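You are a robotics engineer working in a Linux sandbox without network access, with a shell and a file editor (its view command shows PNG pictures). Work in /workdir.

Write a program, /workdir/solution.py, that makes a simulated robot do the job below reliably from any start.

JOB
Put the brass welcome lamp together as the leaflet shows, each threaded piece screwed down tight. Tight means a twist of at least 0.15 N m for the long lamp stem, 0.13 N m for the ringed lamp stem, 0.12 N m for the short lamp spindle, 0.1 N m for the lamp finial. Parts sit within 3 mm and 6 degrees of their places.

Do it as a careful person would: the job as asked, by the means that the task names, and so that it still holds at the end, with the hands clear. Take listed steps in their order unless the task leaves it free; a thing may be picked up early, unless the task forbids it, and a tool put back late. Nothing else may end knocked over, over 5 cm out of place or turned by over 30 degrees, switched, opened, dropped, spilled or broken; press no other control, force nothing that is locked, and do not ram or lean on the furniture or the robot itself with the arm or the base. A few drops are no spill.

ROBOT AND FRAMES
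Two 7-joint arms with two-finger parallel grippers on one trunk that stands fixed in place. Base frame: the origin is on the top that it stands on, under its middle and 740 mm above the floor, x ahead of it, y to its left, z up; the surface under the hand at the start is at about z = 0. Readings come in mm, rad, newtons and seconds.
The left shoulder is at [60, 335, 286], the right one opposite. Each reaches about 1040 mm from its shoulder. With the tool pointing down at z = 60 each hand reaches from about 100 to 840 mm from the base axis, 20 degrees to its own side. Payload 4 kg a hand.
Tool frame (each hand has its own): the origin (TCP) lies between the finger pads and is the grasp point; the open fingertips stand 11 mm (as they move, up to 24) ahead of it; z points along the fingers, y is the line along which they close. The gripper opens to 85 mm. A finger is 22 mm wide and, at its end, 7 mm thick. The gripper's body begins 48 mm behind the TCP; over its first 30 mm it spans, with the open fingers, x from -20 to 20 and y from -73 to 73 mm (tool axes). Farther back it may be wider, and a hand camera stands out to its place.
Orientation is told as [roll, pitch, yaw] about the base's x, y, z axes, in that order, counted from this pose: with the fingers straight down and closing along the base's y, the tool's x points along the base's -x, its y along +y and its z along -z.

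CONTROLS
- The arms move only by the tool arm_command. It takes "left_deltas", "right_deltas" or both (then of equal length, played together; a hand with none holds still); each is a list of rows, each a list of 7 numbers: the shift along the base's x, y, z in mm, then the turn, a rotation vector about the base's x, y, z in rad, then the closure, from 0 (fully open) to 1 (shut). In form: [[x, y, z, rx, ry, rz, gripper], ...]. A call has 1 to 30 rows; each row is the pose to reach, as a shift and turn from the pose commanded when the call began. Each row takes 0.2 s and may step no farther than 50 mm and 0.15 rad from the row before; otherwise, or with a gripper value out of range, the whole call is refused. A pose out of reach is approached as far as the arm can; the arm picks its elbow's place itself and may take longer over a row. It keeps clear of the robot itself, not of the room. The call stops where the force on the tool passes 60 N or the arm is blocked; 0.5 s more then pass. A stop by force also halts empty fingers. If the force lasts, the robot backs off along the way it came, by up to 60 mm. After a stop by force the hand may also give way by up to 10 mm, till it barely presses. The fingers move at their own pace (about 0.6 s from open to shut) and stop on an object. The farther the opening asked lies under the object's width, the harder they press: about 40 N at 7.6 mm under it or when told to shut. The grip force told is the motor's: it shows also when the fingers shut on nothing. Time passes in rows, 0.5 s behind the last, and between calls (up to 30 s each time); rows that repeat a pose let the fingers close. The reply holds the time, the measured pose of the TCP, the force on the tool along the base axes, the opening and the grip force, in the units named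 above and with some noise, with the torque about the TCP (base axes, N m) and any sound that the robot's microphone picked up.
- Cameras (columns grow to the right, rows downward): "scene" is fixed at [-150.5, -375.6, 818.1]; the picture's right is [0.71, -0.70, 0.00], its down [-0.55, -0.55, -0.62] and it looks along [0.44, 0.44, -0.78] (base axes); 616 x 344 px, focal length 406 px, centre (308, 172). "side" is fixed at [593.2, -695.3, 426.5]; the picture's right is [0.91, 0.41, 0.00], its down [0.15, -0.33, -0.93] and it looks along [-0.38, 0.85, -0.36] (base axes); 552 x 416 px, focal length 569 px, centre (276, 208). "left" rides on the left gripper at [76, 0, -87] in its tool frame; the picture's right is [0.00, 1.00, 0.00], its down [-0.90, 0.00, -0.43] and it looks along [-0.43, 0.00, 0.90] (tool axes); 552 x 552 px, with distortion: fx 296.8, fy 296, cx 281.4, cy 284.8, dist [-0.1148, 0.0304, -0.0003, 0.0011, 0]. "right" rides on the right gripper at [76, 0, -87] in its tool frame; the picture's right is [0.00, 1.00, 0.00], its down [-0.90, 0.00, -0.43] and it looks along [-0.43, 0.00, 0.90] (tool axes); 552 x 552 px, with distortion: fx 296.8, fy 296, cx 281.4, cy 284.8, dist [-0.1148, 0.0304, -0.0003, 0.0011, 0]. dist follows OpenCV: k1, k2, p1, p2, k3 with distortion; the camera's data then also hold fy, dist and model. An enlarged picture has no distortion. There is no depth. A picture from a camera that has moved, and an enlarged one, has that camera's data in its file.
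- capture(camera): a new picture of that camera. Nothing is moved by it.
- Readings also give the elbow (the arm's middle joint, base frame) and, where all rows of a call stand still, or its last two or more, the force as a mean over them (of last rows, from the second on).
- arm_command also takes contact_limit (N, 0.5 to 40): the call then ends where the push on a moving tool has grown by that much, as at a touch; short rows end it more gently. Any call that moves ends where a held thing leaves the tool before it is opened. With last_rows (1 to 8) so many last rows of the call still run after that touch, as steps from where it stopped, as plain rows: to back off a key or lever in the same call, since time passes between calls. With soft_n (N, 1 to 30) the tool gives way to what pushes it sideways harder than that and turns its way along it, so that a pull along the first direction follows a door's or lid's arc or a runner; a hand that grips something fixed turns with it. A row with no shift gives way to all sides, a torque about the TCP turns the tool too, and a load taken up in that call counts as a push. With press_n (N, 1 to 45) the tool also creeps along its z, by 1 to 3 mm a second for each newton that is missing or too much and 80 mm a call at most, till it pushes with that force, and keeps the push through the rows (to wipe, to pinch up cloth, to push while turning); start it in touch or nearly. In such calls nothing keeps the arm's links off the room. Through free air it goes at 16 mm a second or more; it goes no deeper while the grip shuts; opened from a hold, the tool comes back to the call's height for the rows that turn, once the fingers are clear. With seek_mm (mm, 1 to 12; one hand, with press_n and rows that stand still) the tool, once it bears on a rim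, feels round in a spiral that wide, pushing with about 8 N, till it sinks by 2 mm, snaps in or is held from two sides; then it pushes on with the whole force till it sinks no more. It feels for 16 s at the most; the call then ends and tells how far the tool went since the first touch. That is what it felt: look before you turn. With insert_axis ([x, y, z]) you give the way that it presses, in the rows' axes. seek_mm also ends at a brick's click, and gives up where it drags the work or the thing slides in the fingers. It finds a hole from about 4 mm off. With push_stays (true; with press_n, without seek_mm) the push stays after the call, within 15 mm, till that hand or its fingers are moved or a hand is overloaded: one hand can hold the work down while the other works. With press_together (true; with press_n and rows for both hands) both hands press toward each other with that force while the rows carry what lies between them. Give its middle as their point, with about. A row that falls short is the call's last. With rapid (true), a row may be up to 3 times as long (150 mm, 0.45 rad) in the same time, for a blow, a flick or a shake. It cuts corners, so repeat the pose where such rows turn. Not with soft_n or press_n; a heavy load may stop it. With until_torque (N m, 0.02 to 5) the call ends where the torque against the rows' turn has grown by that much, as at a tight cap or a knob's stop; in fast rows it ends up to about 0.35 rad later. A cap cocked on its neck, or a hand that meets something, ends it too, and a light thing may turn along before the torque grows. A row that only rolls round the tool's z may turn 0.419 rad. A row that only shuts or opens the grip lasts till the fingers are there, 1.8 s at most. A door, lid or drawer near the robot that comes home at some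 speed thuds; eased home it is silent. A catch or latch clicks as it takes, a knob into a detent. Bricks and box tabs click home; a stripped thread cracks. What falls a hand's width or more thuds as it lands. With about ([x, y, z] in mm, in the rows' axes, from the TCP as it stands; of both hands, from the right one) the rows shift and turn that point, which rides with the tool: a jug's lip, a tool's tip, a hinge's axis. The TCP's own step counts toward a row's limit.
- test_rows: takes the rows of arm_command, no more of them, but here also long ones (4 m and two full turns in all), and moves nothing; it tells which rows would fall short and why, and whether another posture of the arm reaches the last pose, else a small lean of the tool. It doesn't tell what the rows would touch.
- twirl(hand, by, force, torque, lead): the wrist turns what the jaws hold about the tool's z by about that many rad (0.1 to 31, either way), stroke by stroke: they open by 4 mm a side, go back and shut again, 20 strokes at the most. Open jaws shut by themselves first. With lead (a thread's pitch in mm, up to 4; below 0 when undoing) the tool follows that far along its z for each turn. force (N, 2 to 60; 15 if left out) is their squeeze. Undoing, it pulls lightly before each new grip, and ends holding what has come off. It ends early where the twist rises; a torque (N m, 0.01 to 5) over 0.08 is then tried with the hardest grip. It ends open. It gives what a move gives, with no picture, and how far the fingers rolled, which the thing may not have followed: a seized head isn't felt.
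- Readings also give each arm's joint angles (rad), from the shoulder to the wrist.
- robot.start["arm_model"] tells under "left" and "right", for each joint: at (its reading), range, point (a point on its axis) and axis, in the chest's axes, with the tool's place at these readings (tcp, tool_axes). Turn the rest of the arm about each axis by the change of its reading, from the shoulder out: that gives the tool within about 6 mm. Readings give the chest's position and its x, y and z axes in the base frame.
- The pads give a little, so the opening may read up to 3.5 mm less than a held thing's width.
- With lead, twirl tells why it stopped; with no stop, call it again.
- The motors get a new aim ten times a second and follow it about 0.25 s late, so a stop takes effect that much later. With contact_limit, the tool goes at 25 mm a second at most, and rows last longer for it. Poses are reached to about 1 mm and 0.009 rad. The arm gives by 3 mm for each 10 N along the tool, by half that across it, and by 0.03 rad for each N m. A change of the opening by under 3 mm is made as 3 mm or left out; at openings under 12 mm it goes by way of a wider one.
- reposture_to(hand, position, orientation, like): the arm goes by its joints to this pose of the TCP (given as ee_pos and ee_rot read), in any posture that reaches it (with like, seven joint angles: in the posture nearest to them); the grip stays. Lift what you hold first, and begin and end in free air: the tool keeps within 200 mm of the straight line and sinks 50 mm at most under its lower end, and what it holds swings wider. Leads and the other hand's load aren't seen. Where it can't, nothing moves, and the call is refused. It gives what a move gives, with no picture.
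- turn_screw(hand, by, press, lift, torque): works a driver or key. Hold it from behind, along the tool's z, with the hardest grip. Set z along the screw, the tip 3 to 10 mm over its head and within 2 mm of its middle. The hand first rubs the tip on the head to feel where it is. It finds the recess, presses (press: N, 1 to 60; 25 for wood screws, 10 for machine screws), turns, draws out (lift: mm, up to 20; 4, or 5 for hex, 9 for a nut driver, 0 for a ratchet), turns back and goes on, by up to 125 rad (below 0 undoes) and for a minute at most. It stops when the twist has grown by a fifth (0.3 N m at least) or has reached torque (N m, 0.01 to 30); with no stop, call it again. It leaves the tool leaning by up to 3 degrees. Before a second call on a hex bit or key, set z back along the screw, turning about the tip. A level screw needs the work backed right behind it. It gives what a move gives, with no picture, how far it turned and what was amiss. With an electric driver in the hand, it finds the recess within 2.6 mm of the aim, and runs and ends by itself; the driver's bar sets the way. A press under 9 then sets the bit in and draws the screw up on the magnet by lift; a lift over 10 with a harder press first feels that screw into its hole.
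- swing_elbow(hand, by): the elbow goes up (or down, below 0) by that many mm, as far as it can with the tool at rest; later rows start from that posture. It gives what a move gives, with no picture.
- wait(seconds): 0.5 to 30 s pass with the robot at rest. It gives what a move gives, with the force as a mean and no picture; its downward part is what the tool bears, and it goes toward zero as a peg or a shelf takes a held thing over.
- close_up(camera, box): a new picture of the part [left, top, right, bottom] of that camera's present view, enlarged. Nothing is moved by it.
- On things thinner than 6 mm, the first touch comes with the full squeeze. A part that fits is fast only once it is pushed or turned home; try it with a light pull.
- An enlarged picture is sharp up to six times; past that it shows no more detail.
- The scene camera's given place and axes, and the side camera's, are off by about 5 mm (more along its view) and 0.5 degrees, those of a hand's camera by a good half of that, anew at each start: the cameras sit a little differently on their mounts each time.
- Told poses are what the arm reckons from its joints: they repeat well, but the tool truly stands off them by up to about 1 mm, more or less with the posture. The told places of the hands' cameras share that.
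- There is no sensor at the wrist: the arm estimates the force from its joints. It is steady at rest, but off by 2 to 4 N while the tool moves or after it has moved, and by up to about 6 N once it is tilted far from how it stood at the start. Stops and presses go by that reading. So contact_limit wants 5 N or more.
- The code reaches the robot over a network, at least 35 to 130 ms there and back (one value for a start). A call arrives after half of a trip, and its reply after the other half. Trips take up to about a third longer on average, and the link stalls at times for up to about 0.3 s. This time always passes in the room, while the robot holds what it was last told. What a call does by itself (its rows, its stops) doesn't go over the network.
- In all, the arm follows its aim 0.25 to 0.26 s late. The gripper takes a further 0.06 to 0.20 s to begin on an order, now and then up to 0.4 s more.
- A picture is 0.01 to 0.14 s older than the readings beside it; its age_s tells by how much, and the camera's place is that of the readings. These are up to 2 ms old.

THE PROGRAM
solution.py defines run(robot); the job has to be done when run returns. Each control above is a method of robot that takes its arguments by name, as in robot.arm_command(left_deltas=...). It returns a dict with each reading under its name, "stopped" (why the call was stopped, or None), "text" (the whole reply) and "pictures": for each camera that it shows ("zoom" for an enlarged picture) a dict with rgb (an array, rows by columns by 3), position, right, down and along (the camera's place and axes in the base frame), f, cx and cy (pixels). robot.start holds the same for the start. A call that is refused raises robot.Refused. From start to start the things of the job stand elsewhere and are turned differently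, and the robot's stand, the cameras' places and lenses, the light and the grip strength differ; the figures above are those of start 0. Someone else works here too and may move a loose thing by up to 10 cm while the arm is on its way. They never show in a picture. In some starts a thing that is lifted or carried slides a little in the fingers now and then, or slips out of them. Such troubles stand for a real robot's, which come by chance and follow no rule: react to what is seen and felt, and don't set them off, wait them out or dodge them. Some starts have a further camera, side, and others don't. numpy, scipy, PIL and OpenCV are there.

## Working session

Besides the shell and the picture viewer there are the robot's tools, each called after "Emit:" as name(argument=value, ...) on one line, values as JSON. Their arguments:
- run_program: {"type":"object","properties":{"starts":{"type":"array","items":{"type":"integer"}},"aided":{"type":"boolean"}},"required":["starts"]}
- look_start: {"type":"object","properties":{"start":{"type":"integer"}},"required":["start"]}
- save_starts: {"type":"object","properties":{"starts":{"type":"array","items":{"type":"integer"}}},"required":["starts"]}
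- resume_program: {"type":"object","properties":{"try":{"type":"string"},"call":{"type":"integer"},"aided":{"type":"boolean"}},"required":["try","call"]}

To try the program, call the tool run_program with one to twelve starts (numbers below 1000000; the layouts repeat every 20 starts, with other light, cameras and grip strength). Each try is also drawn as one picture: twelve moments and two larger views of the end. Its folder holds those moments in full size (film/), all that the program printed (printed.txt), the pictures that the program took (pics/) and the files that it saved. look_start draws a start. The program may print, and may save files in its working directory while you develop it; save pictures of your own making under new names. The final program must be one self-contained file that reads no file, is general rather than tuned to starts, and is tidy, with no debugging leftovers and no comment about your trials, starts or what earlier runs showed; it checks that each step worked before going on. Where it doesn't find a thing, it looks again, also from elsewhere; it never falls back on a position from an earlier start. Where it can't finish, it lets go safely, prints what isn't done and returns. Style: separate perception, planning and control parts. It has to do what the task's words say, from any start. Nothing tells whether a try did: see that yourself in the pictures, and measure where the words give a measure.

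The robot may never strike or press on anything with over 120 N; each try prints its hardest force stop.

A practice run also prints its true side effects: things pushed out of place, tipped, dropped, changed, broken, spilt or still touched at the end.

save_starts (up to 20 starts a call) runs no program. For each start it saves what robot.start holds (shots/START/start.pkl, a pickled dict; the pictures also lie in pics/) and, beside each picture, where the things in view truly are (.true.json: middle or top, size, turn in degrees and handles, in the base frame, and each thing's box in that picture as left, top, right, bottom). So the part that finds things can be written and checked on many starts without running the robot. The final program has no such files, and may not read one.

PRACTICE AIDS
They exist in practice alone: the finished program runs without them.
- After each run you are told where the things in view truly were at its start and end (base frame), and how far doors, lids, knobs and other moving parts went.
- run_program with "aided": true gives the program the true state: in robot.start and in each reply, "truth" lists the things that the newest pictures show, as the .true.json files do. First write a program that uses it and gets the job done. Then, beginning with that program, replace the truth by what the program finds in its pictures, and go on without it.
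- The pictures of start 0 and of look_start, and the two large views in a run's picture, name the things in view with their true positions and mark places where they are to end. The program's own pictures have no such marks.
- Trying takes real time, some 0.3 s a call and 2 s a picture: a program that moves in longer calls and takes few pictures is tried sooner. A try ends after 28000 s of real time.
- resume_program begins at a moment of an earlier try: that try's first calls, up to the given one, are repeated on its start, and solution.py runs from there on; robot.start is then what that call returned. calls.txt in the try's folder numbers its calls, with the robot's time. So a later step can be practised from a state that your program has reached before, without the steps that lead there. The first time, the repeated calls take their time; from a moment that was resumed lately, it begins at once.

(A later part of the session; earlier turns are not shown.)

```bash
cd /workdir && cat src/d_plan.py src/f_arm.py
```

```text
# --------------------------------------------------------------------------------------------------
# Planning
# --------------------------------------------------------------------------------------------------

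SIDES = {"left": 1, "right": -1}
TOOL_DOWN = np.diag([-1.0, 1.0, -1.0])
UPPER_ARM, FOREARM, WRIST_TO_TOOL = 420.8, 314.3, 309.6
FULL_OPENING = 85.0
TOP_HEIGHT = 350.0          # of the grasp point: the hand and its load pass over anything there
HEADROOM = 22.0             # between the hand with its load and what it passes over


def shoulder(side):
    return np.array([60.0, 330.0 * SIDES[side], 286.0])


def bearing(side, point):
    """The direction in which the point lies from that side's shoulder."""
    return math.atan2(point[1] - shoulder(side)[1], point[0] - shoulder(side)[0])


def tool_pose(side, position, roll=math.pi, tilt=0.0):
    """The hand pointing down at a position, tilted about the line along which it closes.

    Roll counts from the arm's direction: at pi the camera faces away from the shoulder and the
    wrist is in the middle of its range.
    """
    yaw = bearing(side, position) + roll
    return Pose(np.array(position, float), turn(yaw * UP) @ turn((0, tilt, 0)) @ TOOL_DOWN)


def lean_of(axis):
    """The rotation vector that tips the vertical into the given direction."""
    hinge = np.cross(UP, axis) + (1e-9, 0, 0)
    return hinge * math.atan2(np.linalg.norm(hinge), axis[2]) / np.linalg.norm(hinge)


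def roll_and_lean(side, pose):
    lean = lean_of(-pose.axes[:, 2])
    level = turn(-lean) @ pose.axes @ TOOL_DOWN
    return (math.atan2(level[1, 0], level[0, 0]) - bearing(side, pose.origin)) % (2 * math.pi), lean


def wrist_of(pose):
    return pose.apply((0, 0, -WRIST_TO_TOOL))


def link_axes(twist, bend):
    return turn(twist * UP) @ turn((0, bend, 0))


def arm_pose(side, joints):
    """The tool's pose at the joint angles."""
    twists = SIDES[side] * np.array(joints[::2]) * (-1, 1, 1, 1)
    pose = Pose(shoulder(side))
    for twist, bend, length in zip(twists, joints[1::2], (UPPER_ARM, FOREARM, WRIST_TO_TOOL)):
        axes = pose.axes @ link_axes(twist, bend)
        pose = Pose(pose.origin + length * axes[:, 2], axes)
    return Pose(pose.origin, pose.axes @ link_axes(twists[3] + math.pi, 0))


def arm_joints(side, pose):
    """The joint angles for a pose, with the elbow straight above the arm and the forearm twisted least."""
    wrist, sign = wrist_of(pose), SIDES[side]
    direction, out, up = bearing(side, wrist), gap(wrist, shoulder(side)), wrist[2] - shoulder(side)[2]
    elbow = math.acos(np.clip((out ** 2 + up ** 2 - UPPER_ARM ** 2 - FOREARM ** 2) / (2 * UPPER_ARM * FOREARM), -1, 1))
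    pitch = math.atan2(out, up) - math.atan2(FOREARM * math.sin(elbow), UPPER_ARM + FOREARM * math.cos(elbow))
    hand = link_axes(direction, pitch + elbow).T @ pose.axes
    twist = wrap(2 * math.atan2(hand[1, 2], hand[0, 2])) / 2
    hand = turn(-twist * UP) @ hand
    bend, spin = math.atan2(hand[0, 2], hand[2, 2]), math.atan2(-hand[1, 0], -hand[1, 1])
    return np.array([-sign * direction, pitch, 0.0, elbow, sign * twist, bend, sign * spin])


def reach_margin(side, pose):
    """By how much the pose lies within what the arm reaches with ease, and can rise from; below 0 it doesn't."""
    wrist = wrist_of(pose)
    out, up = gap(wrist, shoulder(side)), wrist[2] - shoulder(side)[2]
    across = -SIDES[side] * min(pose.origin[1], wrist[1], key=lambda y: SIDES[side] * y)
    return min(math.hypot(out, max(up, 0)) - 256, 715 - math.hypot(out, up), out - 150, 260 - across)


def sweep(side, start, end, start_roll=None):
    """Close-set poses from start to end, on a curve round the shoulder, within the wrist's range."""
    (roll, lean), (end_roll, end_lean) = roll_and_lean(side, start), roll_and_lean(side, end)
    firsts, lasts = (np.array([gap(pose.origin, shoulder(side)), bearing(side, pose.origin), pose.origin[2], r, *tip])
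                     for pose, r, tip in ((start, roll if start_roll is None else start_roll, lean),
                                          (end, end_roll, end_lean)))
    count = 2 + int(gap(start.origin, end.origin) / 15 + abs(lasts[3] - firsts[3]) / 0.15)
    poses = []
    for radius, direction, z, roll, *lean in np.linspace(firsts, lasts, count):
        position = at_height(shoulder(side) + radius * heading(direction), z)
        poses.append(Pose(position, turn(lean) @ tool_pose(side, position, roll).axes))
    return poses


def turn_between(first, second):
    return Rotation.from_matrix(second.axes @ first.axes.T).as_rotvec()


def paced(poses, step):
    """The rows for a way through the poses that sets off and arrives gently."""
    pairs = list(zip(poses, poses[1:]))
    efforts = np.cumsum([0] + [max(np.linalg.norm(b.origin - a.origin) / step,
                                   np.linalg.norm(turn_between(a, b)) / 0.14, 1e-6) for a, b in pairs])
    if efforts[-1] < 1e-3:
        return []
    times = np.linspace(0, 1, math.ceil(4 / 3 * efforts[-1]) + 1)[1:]
    shares = (2 * np.minimum(times, 0.25) ** 2 + np.clip(times - 0.25, 0, 0.5)
              + 0.125 - 2 * np.minimum(1 - times, 0.25) ** 2) * 4 / 3
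    rows = []
    for index in np.interp(shares * efforts[-1], efforts, np.arange(len(poses))):
        whole = min(int(index), len(pairs) - 1)
        (a, b), part = pairs[whole], index - whole
        rows.append(Pose(a.origin + part * (b.origin - a.origin), turn(part * turn_between(a, b)) @ a.axes))
    return rows


def hand_points(opening, held=None):
    """Points in the tool frame all over the outside of the hand, the wrist and what it holds."""
    camera_parts = ((66, 97, -14, 14, -118, -80), (35, 78, -45, 45, -165, -138), (-55, -25, -18, 18, -120, -82))
    points = [(x, y, z) for x0, x1, y0, y1, z0, z1 in hand_boxes(opening) + camera_parts
              for x in np.linspace(x0, x1, 3) for y in np.linspace(y0, y1, int((y1 - y0) / 15) + 2) for z in (z0, z1)]
    points += [radius * heading(angle) + z * UP for angle in RING_ANGLES[::8]
               for radius, z in ((38, -78), (38, -145), (37, -200), (55, -250), (55, -310))]
    if held:
        points += list(held.rings()[:, ::6].reshape(-1, 3))
    return np.array(points, float)


def map_pixels(points):
    return ((points[:, :2] - MAP_CORNER) / CELL)[:, ::-1]


def signed_distances(free):
    """For each cell of the map, how far it lies within the free cells; below 0 outside them."""
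    inside, outside = (cv2.distanceTransform(cells.astype(np.uint8), cv2.DIST_L2, 5) for cells in (free, ~free))
    return CELL * np.where(free, inside - 0.5, 0.5 - outside).clip(-100, 100)


class Room:
    """The free space over the table, with the given things standing in it and the idle hand parked over it."""

    LAYER = 10.0

    def __init__(self, heights, things, parking):
        circle = np.array([heading(angle) for angle in RING_ANGLES])
        blocks = [rings[lower:lower + 2].reshape(-1, 3) for thing in things
                  for rings in map(Body.rings, thing.bodies) for lower in range(len(rings) - 1)]
        blocks += [at_height(shoulder(side), 345) + 50 * circle for side in SIDES] + [1000 * UP + 35 * circle]
        known = np.zeros(heights.shape, np.float32)
        for block in sorted(blocks, key=lambda block: block[:, 2].max()):
            fill_hull(known, map_pixels(block), block[:, 2].max())
        heights = np.maximum(heights, known)
        self.distances = np.stack([signed_distances(heights <= z) for z in np.arange(0, 360, self.LAYER)])
        self.from_other_hand = {None: np.full(heights.shape, np.inf)}
        for side, other in zip(SIDES, reversed(SIDES)):
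            under = np.zeros(heights.shape, np.uint8)
            fill_hull(under, map_pixels(parking[other].apply(hand_points(FULL_OPENING))))
            self.from_other_hand[side] = signed_distances(under == 0) - 12

    def clearance(self, points, side=None):
        """How far the points (along the last axis but one) of a side's hand stay from all that reaches up to them."""
        layers = np.clip((points[..., 2] - 4) // self.LAYER, 0, len(self.distances) - 1).astype(int)
        cells = np.round((points[..., :2] - MAP_CORNER) / CELL).astype(int)
        x, y = np.moveaxis(np.clip(cells, 0, np.array(self.distances.shape[1:]) - 1), -1, 0)
        return np.minimum(self.distances[layers, x, y], self.from_other_hand[side][x, y]).min(-1)

    def route(self, side, start, goal, points, start_roll):
        """Three legs from start to goal: up, across like a string drawn over what is between, down.

        There are none where a wall or the other hand is in the way.
        """
        poses = sweep(side, start, goal, start_roll)
        lifts = np.arange(0, TOP_HEIGHT + 1, 10.0)
        needed, room_on_top = [], []
        for pose in poses:
            tried = Pose(at_height(pose.origin, -HEADROOM), pose.axes).apply(points) + lifts[:, None, None] * UP
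            room = self.clearance(tried, side)
            clear = (room >= min(20, room[-1])) & (tried[..., 2].min(1) > 0)
            needed.append(max(lifts[np.argmax(clear)], pose.origin[2]))
            room_on_top.append(room[-1])
        if min(room_on_top) < min(room_on_top[0], 0):
            return []
        needed = maximum_filter(np.array(needed), 3, mode="nearest")
        taut = needed.copy()
        for first in range(len(poses)):
            for last in range(first + 2, len(poses)):
                chord = np.linspace(needed[first], needed[last], last - first + 1)
                taut[first:last + 1] = np.maximum(taut[first:last + 1], chord)
        across = [Pose(at_height(pose.origin, z), pose.axes) for pose, z in zip(poses, taut)]
        return [start, across[0]], across, [across[-1], goal]

    def swing(self, side, joints, goal, points):
        """The stages (pose, joint angles) of the straight way by the joints to the goal; none if it isn't clear."""
        last = arm_joints(side, goal)
        swept = np.array([arm_pose(side, each).apply(points) for each in np.linspace(joints, last, 40)]) - HEADROOM * UP
        least = min(8, self.clearance(swept[0] + TOP_HEIGHT * UP, side))
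        if swept[..., 2].min() < 0 or self.clearance(swept, side).min() < least:
            return []
        between = np.linspace(joints, last, 2 + int(np.abs(last - joints).max() / 0.6))[1:-1]
        return [(arm_pose(side, each), each) for each in between] + [(goal, last)]


ROLLS = math.pi + np.arange(-9, 10) * math.pi / 12
TILTS = (0.0, 0.17, -0.17, 0.3, -0.3, 0.45, -0.45, 0.6, -0.6, 0.75, -0.75, 0.9, 1.05, 1.2, 1.4)
CROSSWISE = 1.57            # the tilt at which a lying piece is taken from straight above; it can't be stood up so
MOST_LEAN = 1.05            # of the hand near the table
FINGER_PLAY = 18.0          # how much wider than a piece the fingers open round it
NARROW_PLAY = 8.0           # the same where there is little room
PAD_MIDDLE = 12.0           # ahead of the grasp point
TIP_GAP = 1.7               # between the fingertips and what a piece stands on


@dataclass(frozen=True)
class Grasp:
    """A way to take a piece: the hand's axes, which are tilted against the piece's own axis."""
    side: str
    axes: np.ndarray
    opening: float

    def pose(self, body):
        """The tool's pose with the pads at the piece's waist, or as near as the fingertips allow."""
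        pose = Pose(body.waist - PAD_MIDDLE * self.axes[:, 2], self.axes)
        width = body.piece.grip_width
        tips = [(x, side * y, fingertip_reach(width)) for x in (-11, 11) for side in (-1, 1)
                for y in (width / 2, self.opening / 2 + 7)]
        too_deep = max(TIP_GAP, body.piece.waist - 11.5) - body.pose.local(pose.apply(tips))[:, 2].min()
        pose = pose.shifted(max(too_deep, 0) * body.pose.axes[:, 2])
        return pose.shifted(max(TIP_GAP - pose.apply(tips)[:, 2].min(), 0) * UP)

    def viewpoint(self, body):
        """Where the hand stops short of the piece to look at it."""
        pose = self.pose(body)
        back = max(42 - pose.local(body.rings())[..., 2].min(), 45)
        return pose.shifted(-back * self.axes[:, 2])


def comfortable(side, pose):
    """Whether the arm takes the pose with its wrist well within range and its elbow not out to the side."""
    *_, bend, spin = np.abs(arm_joints(side, pose))
    outward = SIDES[side] * wrist_of(pose)[1] - max(SIDES[side] * pose.origin[1], 300)
    return reach_margin(side, pose) > 0 and bend < 1.6 and spin < 2.5 and outward < 40


def ranked_grasps(room, side, body, tilts=(0.0,), least=4.0, most_strain=3.3):
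    """The grasps in reach that leave the hand that much room, the most comfortable first.

    The map errs on the safe side, so a hand that feels its way may do with a little less than none.
    """
    opening = body.piece.grip_width + (FINGER_PLAY if least >= 0 else NARROW_PLAY)
    points = hand_points(opening)
    tipped = lean_of(body.pose.axes[:, 2])
    level_roll = math.atan2(-tipped[0], tipped[1]) - bearing(side, body.waist)
    ranked = []
    for tilt, roll in product(tilts, level_roll + RING_ANGLES[::5]):
        grasp = Grasp(side, turn(tipped) @ tool_pose(side, body.waist, roll, tilt).axes, opening)
        if grasp.axes[2, 2] > -math.cos(MOST_LEAN + 0.01):
            continue
        pose, viewpoint = grasp.pose(body), grasp.viewpoint(body)
        across, _, ahead = pose.local(body.waist)
        on_pads = abs(across) < 8.5 and ahead < fingertip_reach(body.piece.grip_width) - 2.5
        off_table = pose.apply(points[points[:, 2] < -40])[:, 2].min() > 8
        strain = np.abs(arm_joints(side, pose)[4::2]).sum()
        if on_pads and off_table and strain < most_strain and comfortable(side, pose) and comfortable(side, viewpoint):
            clearance, on_the_way = (room.clearance(each.apply(points), side) for each in (pose, viewpoint))
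            if clearance >= least and on_the_way >= max(least, 0):
                awkwardness = 4 * strain + 30 * (tilt ** 2 + pose.lean ** 2) + 40 * abs(grasp.axes[2, 1])
                ranked.append((min(clearance, on_the_way, 22) - awkwardness, grasp))
    return [grasp for _, grasp in sorted(ranked, key=lambda entry: -entry[0])]


def building_room(room, side, place):
    """How much room the hand has to put the lamp together at the place; below 0 it can't."""
    def grip(piece):
        return at_height(place, seat_height(piece) + piece.waist + PAD_MIDDLE)

    points = hand_points(50)
    reach = min(reach_margin(side, tool_pose(side, position)) for position in (grip(DISH), grip(FINIAL) + 45 * UP))
    return min(reach, min(room.clearance(tool_pose(side, grip(LONG_STEM), roll).apply(points), side)
                          for roll in RING_ANGLES[::10]) - 5)


def parking_poses(side):
    """Where a hand may wait high up, from far out on its side to straight ahead of its shoulder."""
    return [tool_pose(side, (290, SIDES[side] * y, 400)) for y in (400, 365, 330)]


def outermost_parking(room, side):
    poses = parking_poses(side)
    return next((pose for pose in poses if room.clearance(pose.apply(hand_points(FULL_OPENING))) > 50), poses[-1])


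def places_near(point):
    """Places on the table in front of the robot, the nearest to the point first."""
    places = np.array([(x, y, 0.0) for x in np.arange(160, 561, 20) for y in np.arange(-420, 421, 20)])
    return places[np.argsort(np.linalg.norm(places - at_height(point, 0), axis=1))]


def viewpoints(room, side, place, offsets, rolls, points):
    """Level poses, where there is room, that have the place at one of the offsets in the tool frame."""
    for offset, roll in product(offsets, rolls):
        axes = tool_pose(side, place, roll).axes
        pose = Pose(at_height(place, 0) - axes @ offset, axes)
        in_range = abs(roll_and_lean(side, pose)[0] - math.pi) < 2.5
        if in_range and reach_margin(side, pose) > 0 and room.clearance(pose.apply(points) - 8 * UP, side) > 10:
            yield pose


def orbit(room, side, place, offsets):
    """Viewpoints on three sides of a place, for each of the offsets; higher up where there is no room."""
    points = hand_points(FULL_OPENING)
    return [pose for roll, offset in product((math.pi - 1.8, math.pi, math.pi + 1.8), offsets)
            for pose in islice(viewpoints(room, side, place, [offset + lift * UP for lift in (0, 60, 120, 180)],
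                                          roll + np.array([0, 0.3, -0.3]), points), 1)]


def tilt_of(held):
    """The hand's tilt against the piece that it holds."""
    return math.atan2(held.pose.axes[0, 2], -held.pose.axes[2, 2])


def crosswise(held):
    return abs(tilt_of(held)) > CROSSWISE - 0.08


def carrying_pose(side, held, place, roll):
    """The tool's pose with the held piece over the place: as upright as it can be held, or lying if crosswise."""
    axes = tool_pose(side, place, roll).axes
    if crosswise(held):
        return Pose(place + held.piece.radius * UP - axes @ held.waist, axes)
    lean = lean_of(axes @ held.pose.axes[:, 2])
    axes = turn(-lean * MOST_LEAN / max(np.linalg.norm(lean), MOST_LEAN)) @ axes
    return Pose(place - axes @ held.origin, axes)


def standing_places(room, side, piece, tilt, near, suits):
    """Some places near a point, each with a roll, where a hand so tilted can stand the piece."""
    def candidates():
        for place in places_near(near):
            if room.clearance(place[None]) > piece.radius + 25 and suits(place):
                body = Body(piece, Pose(place))
                for grasp in ranked_grasps(room, side, body, [min(tilt, MOST_LEAN)], 12.0, 1.3)[:1]:
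                    yield place, roll_and_lean(side, grasp.pose(body))[0]

    return list(islice(candidates(), 0, 60, 3))


def lying_places(room, side, held, near):
    """Some places near a point, each with a roll, where a piece laid down crosswise can then be stood up."""
    def candidates():
        for place, roll in product(places_near(near), (math.pi - 1.4, math.pi + 1.4)):
            pose = carrying_pose(side, held, place, roll)
            roomy = comfortable(side, pose) and room.clearance(pose.apply(points), side) > 30
            if roomy and ranked_grasps(room, side, Body(held.piece, pose @ held.pose), [0.9], 20.0):
                yield place, roll

    points = hand_points(FULL_OPENING, held)
    return list(islice(candidates(), 0, 30, 3))


# --------------------------------------------------------------------------------------------------
# Control: one arm
# --------------------------------------------------------------------------------------------------

EMPTY_OPENING = 2.0         # the fingers have shut on nothing


class Arm:
    """One arm with its gripper and its camera."""

    def __init__(self, robot, side):
        self.robot, self.side = robot, side
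        self.calibrated = False
        self.closure = 0.0
        self.held = None                # a Body in the tool frame
        self.reading = robot.start
        self.aim, self.aim_readings = self.pose, 1
        self.camera = Camera.of(robot.start["pictures"][side])
        self.mount = self.pose.inverse() @ self.camera.pose

    def read(self, name):
        return self.reading[f"{self.side}_{name}"]

    @property
    def pose(self):
        axes = Rotation.from_euler("xyz", self.read("ee_rot")).as_matrix() @ TOOL_DOWN
        return Pose(np.array(self.read("ee_pos"), float), axes)

    @property
    def opening(self):
        return float(self.read("grip_width"))

    @property
    def joints(self):
        return np.array(self.read("joint angles"), float)

    @property
    def roll(self):
        """The hand's roll, in the turn that the wrist joint is really in."""
        by_joint = math.pi - SIDES[self.side] * self.joints[6]
        return by_joint + wrap(roll_and_lean(self.side, self.aim)[0] - by_joint)

    @property
    def contorted(self):
        """Whether the elbow has swung aside, or the forearm is twisted."""
        return abs(self.joints[2]) > 0.6 or abs(self.joints[4]) > 1.0

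    @property
    def load(self):
        return Body(self.held.piece, self.pose @ self.held.pose) if self.held else None

    @property
    def doubt(self):
        """How far the height and the lean of a standing thing may seem off in this arm's pictures."""
        return (0.5, 0.002) if self.calibrated else (4.0, 0.012)

    def _note(self, reply, aim=None):
        """Takes a reply's readings. The aim is known as the running mean of the poses reached."""
        self.reading = reply
        if aim is None or np.linalg.norm(self.pose.origin - aim.origin) > 4:
            self.aim, self.aim_readings = self.pose, 1
            return reply
        self.aim_readings = min(self.aim_readings + 1, 8)
        self.aim = Pose(aim.origin + (self.pose.origin - aim.origin) / self.aim_readings,
                        turn(turn_between(aim, self.pose) / self.aim_readings) @ aim.axes)
        return reply

    def _rows(self, poses):
        """The poses as shifts and turns from the aim; the turns run on past half a circle."""
        rows, last = [], np.zeros(3)
        for pose in poses:
            short = turn_between(self.aim, pose)
            long = short * (1 - 2 * math.pi / max(np.linalg.norm(short), 1e-6))
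            last = min(short, long, key=lambda vector: np.linalg.norm(vector - last))
            rows.append([*(pose.origin - self.aim.origin).tolist(), *last.tolist(), self.closure])
        return rows

    def _outcome(self, reply, goal):
        """Takes the reply to a move. Tells why the move stopped short of its goal, if it did."""
        stopped = reply["stopped"] or ("out of reach" if "out of reach" in reply["text"] else None)
        self._note(reply, None if stopped else goal)
        if self.held and (self.opening < EMPTY_OPENING or "left the tool" in (stopped or "")):
            load, self.held = self.load, None
            raise Drop(load)
        return stopped

    def _command(self, poses, **options):
        return self._outcome(self.robot.arm_command(**{f"{self.side}_deltas": self._rows(poses)}, **options), poses[-1])

    def _paced(self, legs):
        return [row for leg in legs for row in paced(leg, 30.0 if self.held else 45.0)] + [legs[-1][-1]]

    def follow(self, *legs):
        """Runs through each leg's poses, slowing down between the legs."""
        rows = self._paced(legs)
        while rows:
            turned = np.cumsum([np.linalg.norm(turn_between(a, b)) for a, b in zip([self.aim] + rows, rows[:30])])
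            count = int(np.searchsorted(turned, 3.0))
            stopped = self._command(rows[:count])
            if stopped:
                raise Trouble(f"the {self.side} arm stopped on its way: {stopped}")
            rows = rows[count:]

    def move(self, goal):
        self.follow([self.aim, goal])

    def rise(self, z):
        """Lifts the hand straight up to that height, or as far as it goes."""
        if z > self.aim.origin[2] + 1:
            self._command(self._paced([[self.aim, Pose(at_height(self.aim.origin, z), self.aim.axes)]])[:30])

    def can_follow(self, *legs):
        rows = self._paced(legs)
        chosen = rows[::-math.ceil(len(rows) / 28)][::-1]
        return "fall short" not in self.robot.test_rows(**{f"{self.side}_deltas": self._rows(chosen)})["text"]

    def settle(self, goal, slack=0.25):
        """Brings the tool to the goal's x and y more closely than a plain move does."""
        self.move(goal)
        for _ in range(4):
            error = at_height(self.pose.origin - goal.origin, 0)
            if np.linalg.norm(error) < slack:
                break
            self.move(self.aim.shifted(-0.6 * error))

    def feel_to(self, goal, limit, step=4.0):
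        """Goes straight to the goal unless it touches something first. Tells whether it touched."""
        while True:
            start = self.aim.origin
            count = max(1, math.ceil(np.linalg.norm(goal.origin - start) / step))
            poses = [Pose(start + (goal.origin - start) * (k + 1) / count, goal.axes) for k in range(min(count, 30))]
            if self._command(poses, contact_limit=limit):
                return True
            if count <= 30:
                return False

    def set_opening(self, opening):
        self.closure = float(np.clip(1 - opening / FULL_OPENING, 0, 1))
        self._command([self.aim] * 2)

    def grip(self, body):
        """Shuts the fingers on the body. Tells whether they have met something as wide as it is."""
        self.set_opening(0)
        if abs(self.opening - body.piece.grip_width + 0.8) < 3:
            pose = self.pose.inverse() @ body.pose
            self.held = Body(body.piece, pose.shifted((0, -self.pose.local(body.waist)[1], 0)))
        return self.held is not None

    def lower_load(self, lowest, expected, limit):
        """Lowers the load until it is borne, pushing once more if that is above the expected height."""
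        for _ in range(2):
            borne = self.feel_to(self.aim.shifted((lowest - self.load.origin[2]) * UP), limit, 2.0)
            if self.load.origin[2] < expected:
                break
        return borne

    def release(self, piece):
        """Opens the fingers round the piece."""
        self.held = None
        self.set_opening(piece.grip_width + FINGER_PLAY)

    def let_go(self):
        """Releases the load and draws the hand back from it."""
        if self.held:
            back = 42 - self.held.rings()[..., 2].min()
            self.release(self.held.piece)
            self.move(self.aim.shifted(-back * self.aim.axes[:, 2]))

    def go_by_joints(self, pose, joints):
        """Goes to the pose in the posture nearest to the joint angles. Tells whether it got there."""
        orientation = Rotation.from_matrix(pose.axes @ TOOL_DOWN).as_euler("xyz")
        try:
            reply = self.robot.reposture_to(hand=self.side, position=pose.origin.tolist(),
                                            orientation=orientation.tolist(), like=joints.tolist())
        except self.robot.Refused:
            return False
        return not self._outcome(reply, None)

    def twirl(self, angle, lead, torque):
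        """Screws what is between the fingers down, or up. Tells how far they rolled and why they stopped."""
        self.held = None
        reply = self._note(self.robot.twirl(hand=self.side, by=angle, force=15 if angle > 0 else 40,
                                            torque=torque, lead=math.copysign(lead, angle)))
        self.closure = float(np.clip(1 - self.opening / FULL_OPENING, 0, 1))
        return abs(reply["fingers rolled"]), reply["stopped"] or ""

    def look(self):
        picture = self.robot.capture(camera=self.side)["pictures"][self.side]
        return View(picture, self.pose, self.opening, self.mount, self.load)

    def look_closely(self, bodies, margin=8.0, past_load=True):
        """An enlarged picture of where the bodies are thought to be."""
        camera = self.camera.at(self.pose @ self.mount)
        pixels = np.vstack([camera.project(body.rings()).reshape(-1, 2) for body in bodies])
        low, high = np.clip(pixels.min(0), 0, PICTURE_SIZE), np.clip(pixels.max(0), 0, PICTURE_SIZE)
        half = int(np.clip((high - low).max() / 2 + margin * camera.pixels_per_mm(bodies[-1].origin), 46, 276))
        column, row = np.clip((low + high) / 2, half, PICTURE_SIZE - half).astype(int).tolist()
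        reply = self.robot.close_up(camera=self.side, box=[column - half, row - half, column + half, row + half])
        return View(reply["pictures"]["zoom"], self.pose, self.opening, self.mount, self.load if past_load else None)
```

```bash
cd /workdir && cat src/g_bench.py
```

```text
# --------------------------------------------------------------------------------------------------
# Control: getting about and looking
# --------------------------------------------------------------------------------------------------

SURVEY = ((180, 160), (300, 330), (430, 200), (530, 60))       # for the left hand; mirrored for the right one
FURTHER_SURVEY = ((300, 40), (200, -40), (420, -20), (480, 360), (230, 450), (300, 180))


class Bench:
    """The two arms, what is known of the table, and the ways to find out more."""

    def __init__(self, robot):
        self.arms = {side: Arm(robot, side) for side in SIDES}
        self.active = None
        self.parking = {side: parking_poses(side)[-1] for side in SIDES}
        self.heights = UNSEEN
        self.things = {}                # as last seen, by their lowest piece
        self.missing = set(PIECES)      # those that have yet to be found, or found again

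    @property
    def lamp(self):
        return self.things[FOOT]

    @property
    def known(self):
        return [thing for key, thing in self.things.items() if key not in self.missing]

    @property
    def laden(self):
        return bool(self.active and self.active.held)

    def room_among(self, *things):
        return Room(self.heights, things, self.parking)

    def room(self, *without):
        return self.room_among(*(thing for key, thing in self.things.items() if key not in without))

    def found(self, thing):
        self.things[thing.pieces[0]] = thing
        self.missing.discard(thing.pieces[0])

    def lose(self, key, why):
        self.missing.add(key)
        return Trouble(f"the {key.name} {why}")

    def get_ready(self):
        for arm in self.arms.values():
            arm.rise(380)
        for side in sorted(SIDES, key=lambda side: -SIDES[side] * self.arms[side].aim.origin[1]):
            self.straighten(self.arms[side])

    def glide(self, arm, goal, room):
        """Goes to the goal along a route over what is in the way. Tells whether the arm could."""
        legs = room.route(arm.side, arm.aim, goal, hand_points(arm.opening, arm.held), arm.roll)
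        possible = bool(legs) and arm.can_follow(*legs)
        if possible:
            arm.follow(*legs)
        return possible

    def swing(self, arm, goal, room):
        """Goes to over the goal by the joints, which keeps the posture in hand, and then down."""
        for z in np.arange(goal.origin[2], TOP_HEIGHT + 100, 30):
            arm.rise(z)
            over = Pose(at_height(goal.origin, z), goal.axes)
            stages = room.swing(arm.side, arm.joints, over, hand_points(arm.opening, arm.held))
            if stages:
                arrived = all(arm.go_by_joints(*stage) for stage in stages) and arm.can_follow([arm.aim, goal])
                if arrived:
                    arm.move(goal)
                return arrived
        return False

    def travel(self, arm, goals):
        """Goes to the first of the goals that the arm can get to, and tells its index (or None)."""
        room = self.room()
        for index, goal in enumerate(goals):
            way = self.swing if arm.contorted or max(arm.aim.lean, goal.lean) > 0.35 else self.glide
            if way(arm, goal, room):
                return index
        return None

    def straighten(self, arm):
        """Takes an arm that is high up to its parking place, with the elbow straight above it."""
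        parking = self.parking[arm.side]
        if not (arm.go_by_joints(parking, arm_joints(arm.side, parking)) or self.swing(arm, parking, self.room())):
            raise Trouble(f"the {arm.side} arm cannot be taken out of the way")

    def park(self):
        """Takes the working arm out of the way."""
        if self.active:
            if self.travel(self.active, [self.parking[self.active.side]]) is None:
                self.active.rise(TOP_HEIGHT)
            self.straighten(self.active)
            self.active = None

    def use(self, side):
        """The arm of that side, with the other one out of its way."""
        if self.active is not self.arms[side]:
            self.park()
            self.active = self.arms[side]
        return self.active

    def spot(self, arm, key, reach=8.0):
        """Measures anew where a thing rests that is in view of the arm's camera."""
        expected = self.things[key]
        view = arm.look_closely(expected.bodies, reach + 4)
        thing, fit = locate([view], expected, arm.doubt, reach)
        if not fit.good:
            raise self.lose(key, "is not where it was")
        self.found(thing.standing() if expected.upright else thing)
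        return view

    def calibrate(self, side):
        """Finds how a hand's camera truly sits, by looking at one thing from all sides."""
        arm, room = self.use(side), self.room()

        def stations(thing):
            low = max(thing.height + 50, 115)
            return orbit(room, side, thing.place, np.array([(76, 0, low), (-10, 0, low), (20, 0, min(low + 130, 380))]))

        def merit(thing):
            comfort = min(reach_margin(side, tool_pose(side, thing.place + 115 * UP)), gap(thing.place, (0, 0)) - 130, 90)
            return len(stations(thing)) + comfort / 30 + 1.5 * (thing.pieces == (FOOT,)) + thing.pieces[0].radius / 50

        arm.set_opening(FULL_OPENING)
        for target in sorted((thing for thing in self.known if thing.upright), key=merit, reverse=True):
            key, views = target.pieces[0], []
            for pose in stations(target):
                if self.travel(arm, [pose]) is not None:
                    views.append(self.spot(arm, key, 14.0))
            if len(views) >= 7:
                mount, thing, fit = find_mount(views, arm.mount, self.things[key])
                if fit.support > 0.5:
                    arm.mount, arm.calibrated = mount, True
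                    return self.found(thing)
        raise Trouble(f"the {side} camera could not be calibrated")

    def ready_arm(self, side):
        if not self.arms[side].calibrated:
            self.calibrate(side)
        return self.use(side)

    def recognise(self, arm, guesses):
        """Takes a closer look, and notes the one of the guessed things that is clearly there."""
        keys = [thing.pieces[0] for thing in guesses]
        close = arm.look_closely([body for thing in guesses for body in thing.bodies], 12.0)
        close = close.without([thing for thing in self.known if thing.pieces[0] not in keys])
        (thing, fit), *others = sorted((locate([close], guess, arm.doubt) for guess in guesses),
                                       key=lambda entry: -entry[1].support)
        clear = fit.good and fit.support > 0.6 and all(other.support < fit.support - 0.15 for _, other in others)
        if clear:
            self.found(thing.standing())
        return clear

    def look_around(self, arm):
        """Looks for standing things. Tells the wide view, and the places of brass that is none of them."""
        wide = arm.look()
        for thing in [thing for key, thing in self.things.items() if key in self.missing and thing.upright]:
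            if brass_share(wide, thing) > 0.6:
                self.recognise(arm, [thing])
        candidates = [self.things.get(key, Thing((key,))).standing() for key in PIECES
                      if key in self.things or key in self.missing]
        rest, strays = wide.without(self.known), []
        for patch, place in brass_patches(rest):
            laid = sorted((lay_over(rest, patch, thing) for thing in candidates), key=lambda entry: -entry[1])
            guesses = [thing for thing, share in laid if share > max(0.55, laid[0][1] - 0.2)]
            if not (guesses and self.recognise(arm, guesses)):
                strays.append(place)
        return wide, strays

    def study(self, place):
        """Looks from several sides at brass that doesn't stand like a piece, to see if one has fallen there."""
        room = self.room()
        plans = {side: orbit(room, side, place, np.array([(76, 0, 130), (10, 0, 130)])) for side in SIDES}
        side = max(SIDES, key=lambda side: len(plans[side]) + 2.5 * (self.arms[side] is self.active))
        if len(plans[side]) < 2:
            return
        arm, views = self.ready_arm(side), []
        arm.set_opening(FULL_OPENING)
        for pose in plans[side]:
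            if self.travel(arm, [pose]) is not None:
                views.append(arm.look_closely([Body(FOOT, Pose(at_height(place, 0)))], 12.0).without(self.known))
        pieces = [key for key in self.missing if len(self.things.get(key, Thing((key,))).pieces) == 1]
        thing = identify(views, place, pieces) if len(views) > 1 else None
        if thing:
            thing = thing.readings()[0]
            self.found(thing.standing() if thing.upright else thing)

    def lookouts(self, whole_table):
        """The hands and their places for a search: over where things were lost, then all over."""
        sides = sorted(SIDES, key=lambda side: self.arms[side] is not self.active)[:1 if self.laden else 2]
        lost = [thing.place for key, thing in self.things.items() if key in self.missing]
        near = [(side, at_height(place - back * heading(bearing(side, place)), 320))
                for side, place, back in product(sides, [] if whole_table else lost[:3], (30, -50))]
        far = [(side, (x, SIDES[side] * y, TOP_HEIGHT))
               for spots, order in ((SURVEY, sides), (FURTHER_SURVEY, sides[::-1])) for side in order for x, y in spots]
        for side, position in near + far:
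            pose = tool_pose(side, position, math.pi - bearing(side, position))
            if reach_margin(side, pose) > 0 and self.room().clearance(pose.apply(hand_points(FULL_OPENING)), side) > 20:
                yield side, pose

    def search(self, whole_table=False):
        """Looks from above until all missing things are found, and maps the table on the way."""
        looks_due = 2 * len(SURVEY) if whole_table else 0
        studied = []
        for side, pose in self.lookouts(whole_table):
            if not self.missing and looks_due <= 0:
                break
            if self.travel(self.use(side), [pose]) is None:
                continue
            looks_due -= 1
            wide, strays = self.look_around(self.active)
            self.heights = np.minimum(self.heights, free_heights(wide, self.known))
            bare = self.room_among()
            self.parking[side] = outermost_parking(bare, side)
            lost = [thing.place for key, thing in self.things.items() if key in self.missing]
            for place in sorted(strays, key=lambda place: min((gap(place, old) for old in lost), default=0)):
                new = bare.clearance(at_height(place, 0)[None]) > 4 and all(gap(place, old) > 25 for old in studied)
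                if self.missing and new and looks_due <= 0 and not self.laden:
                    studied.append(place)
                    self.study(place)
```

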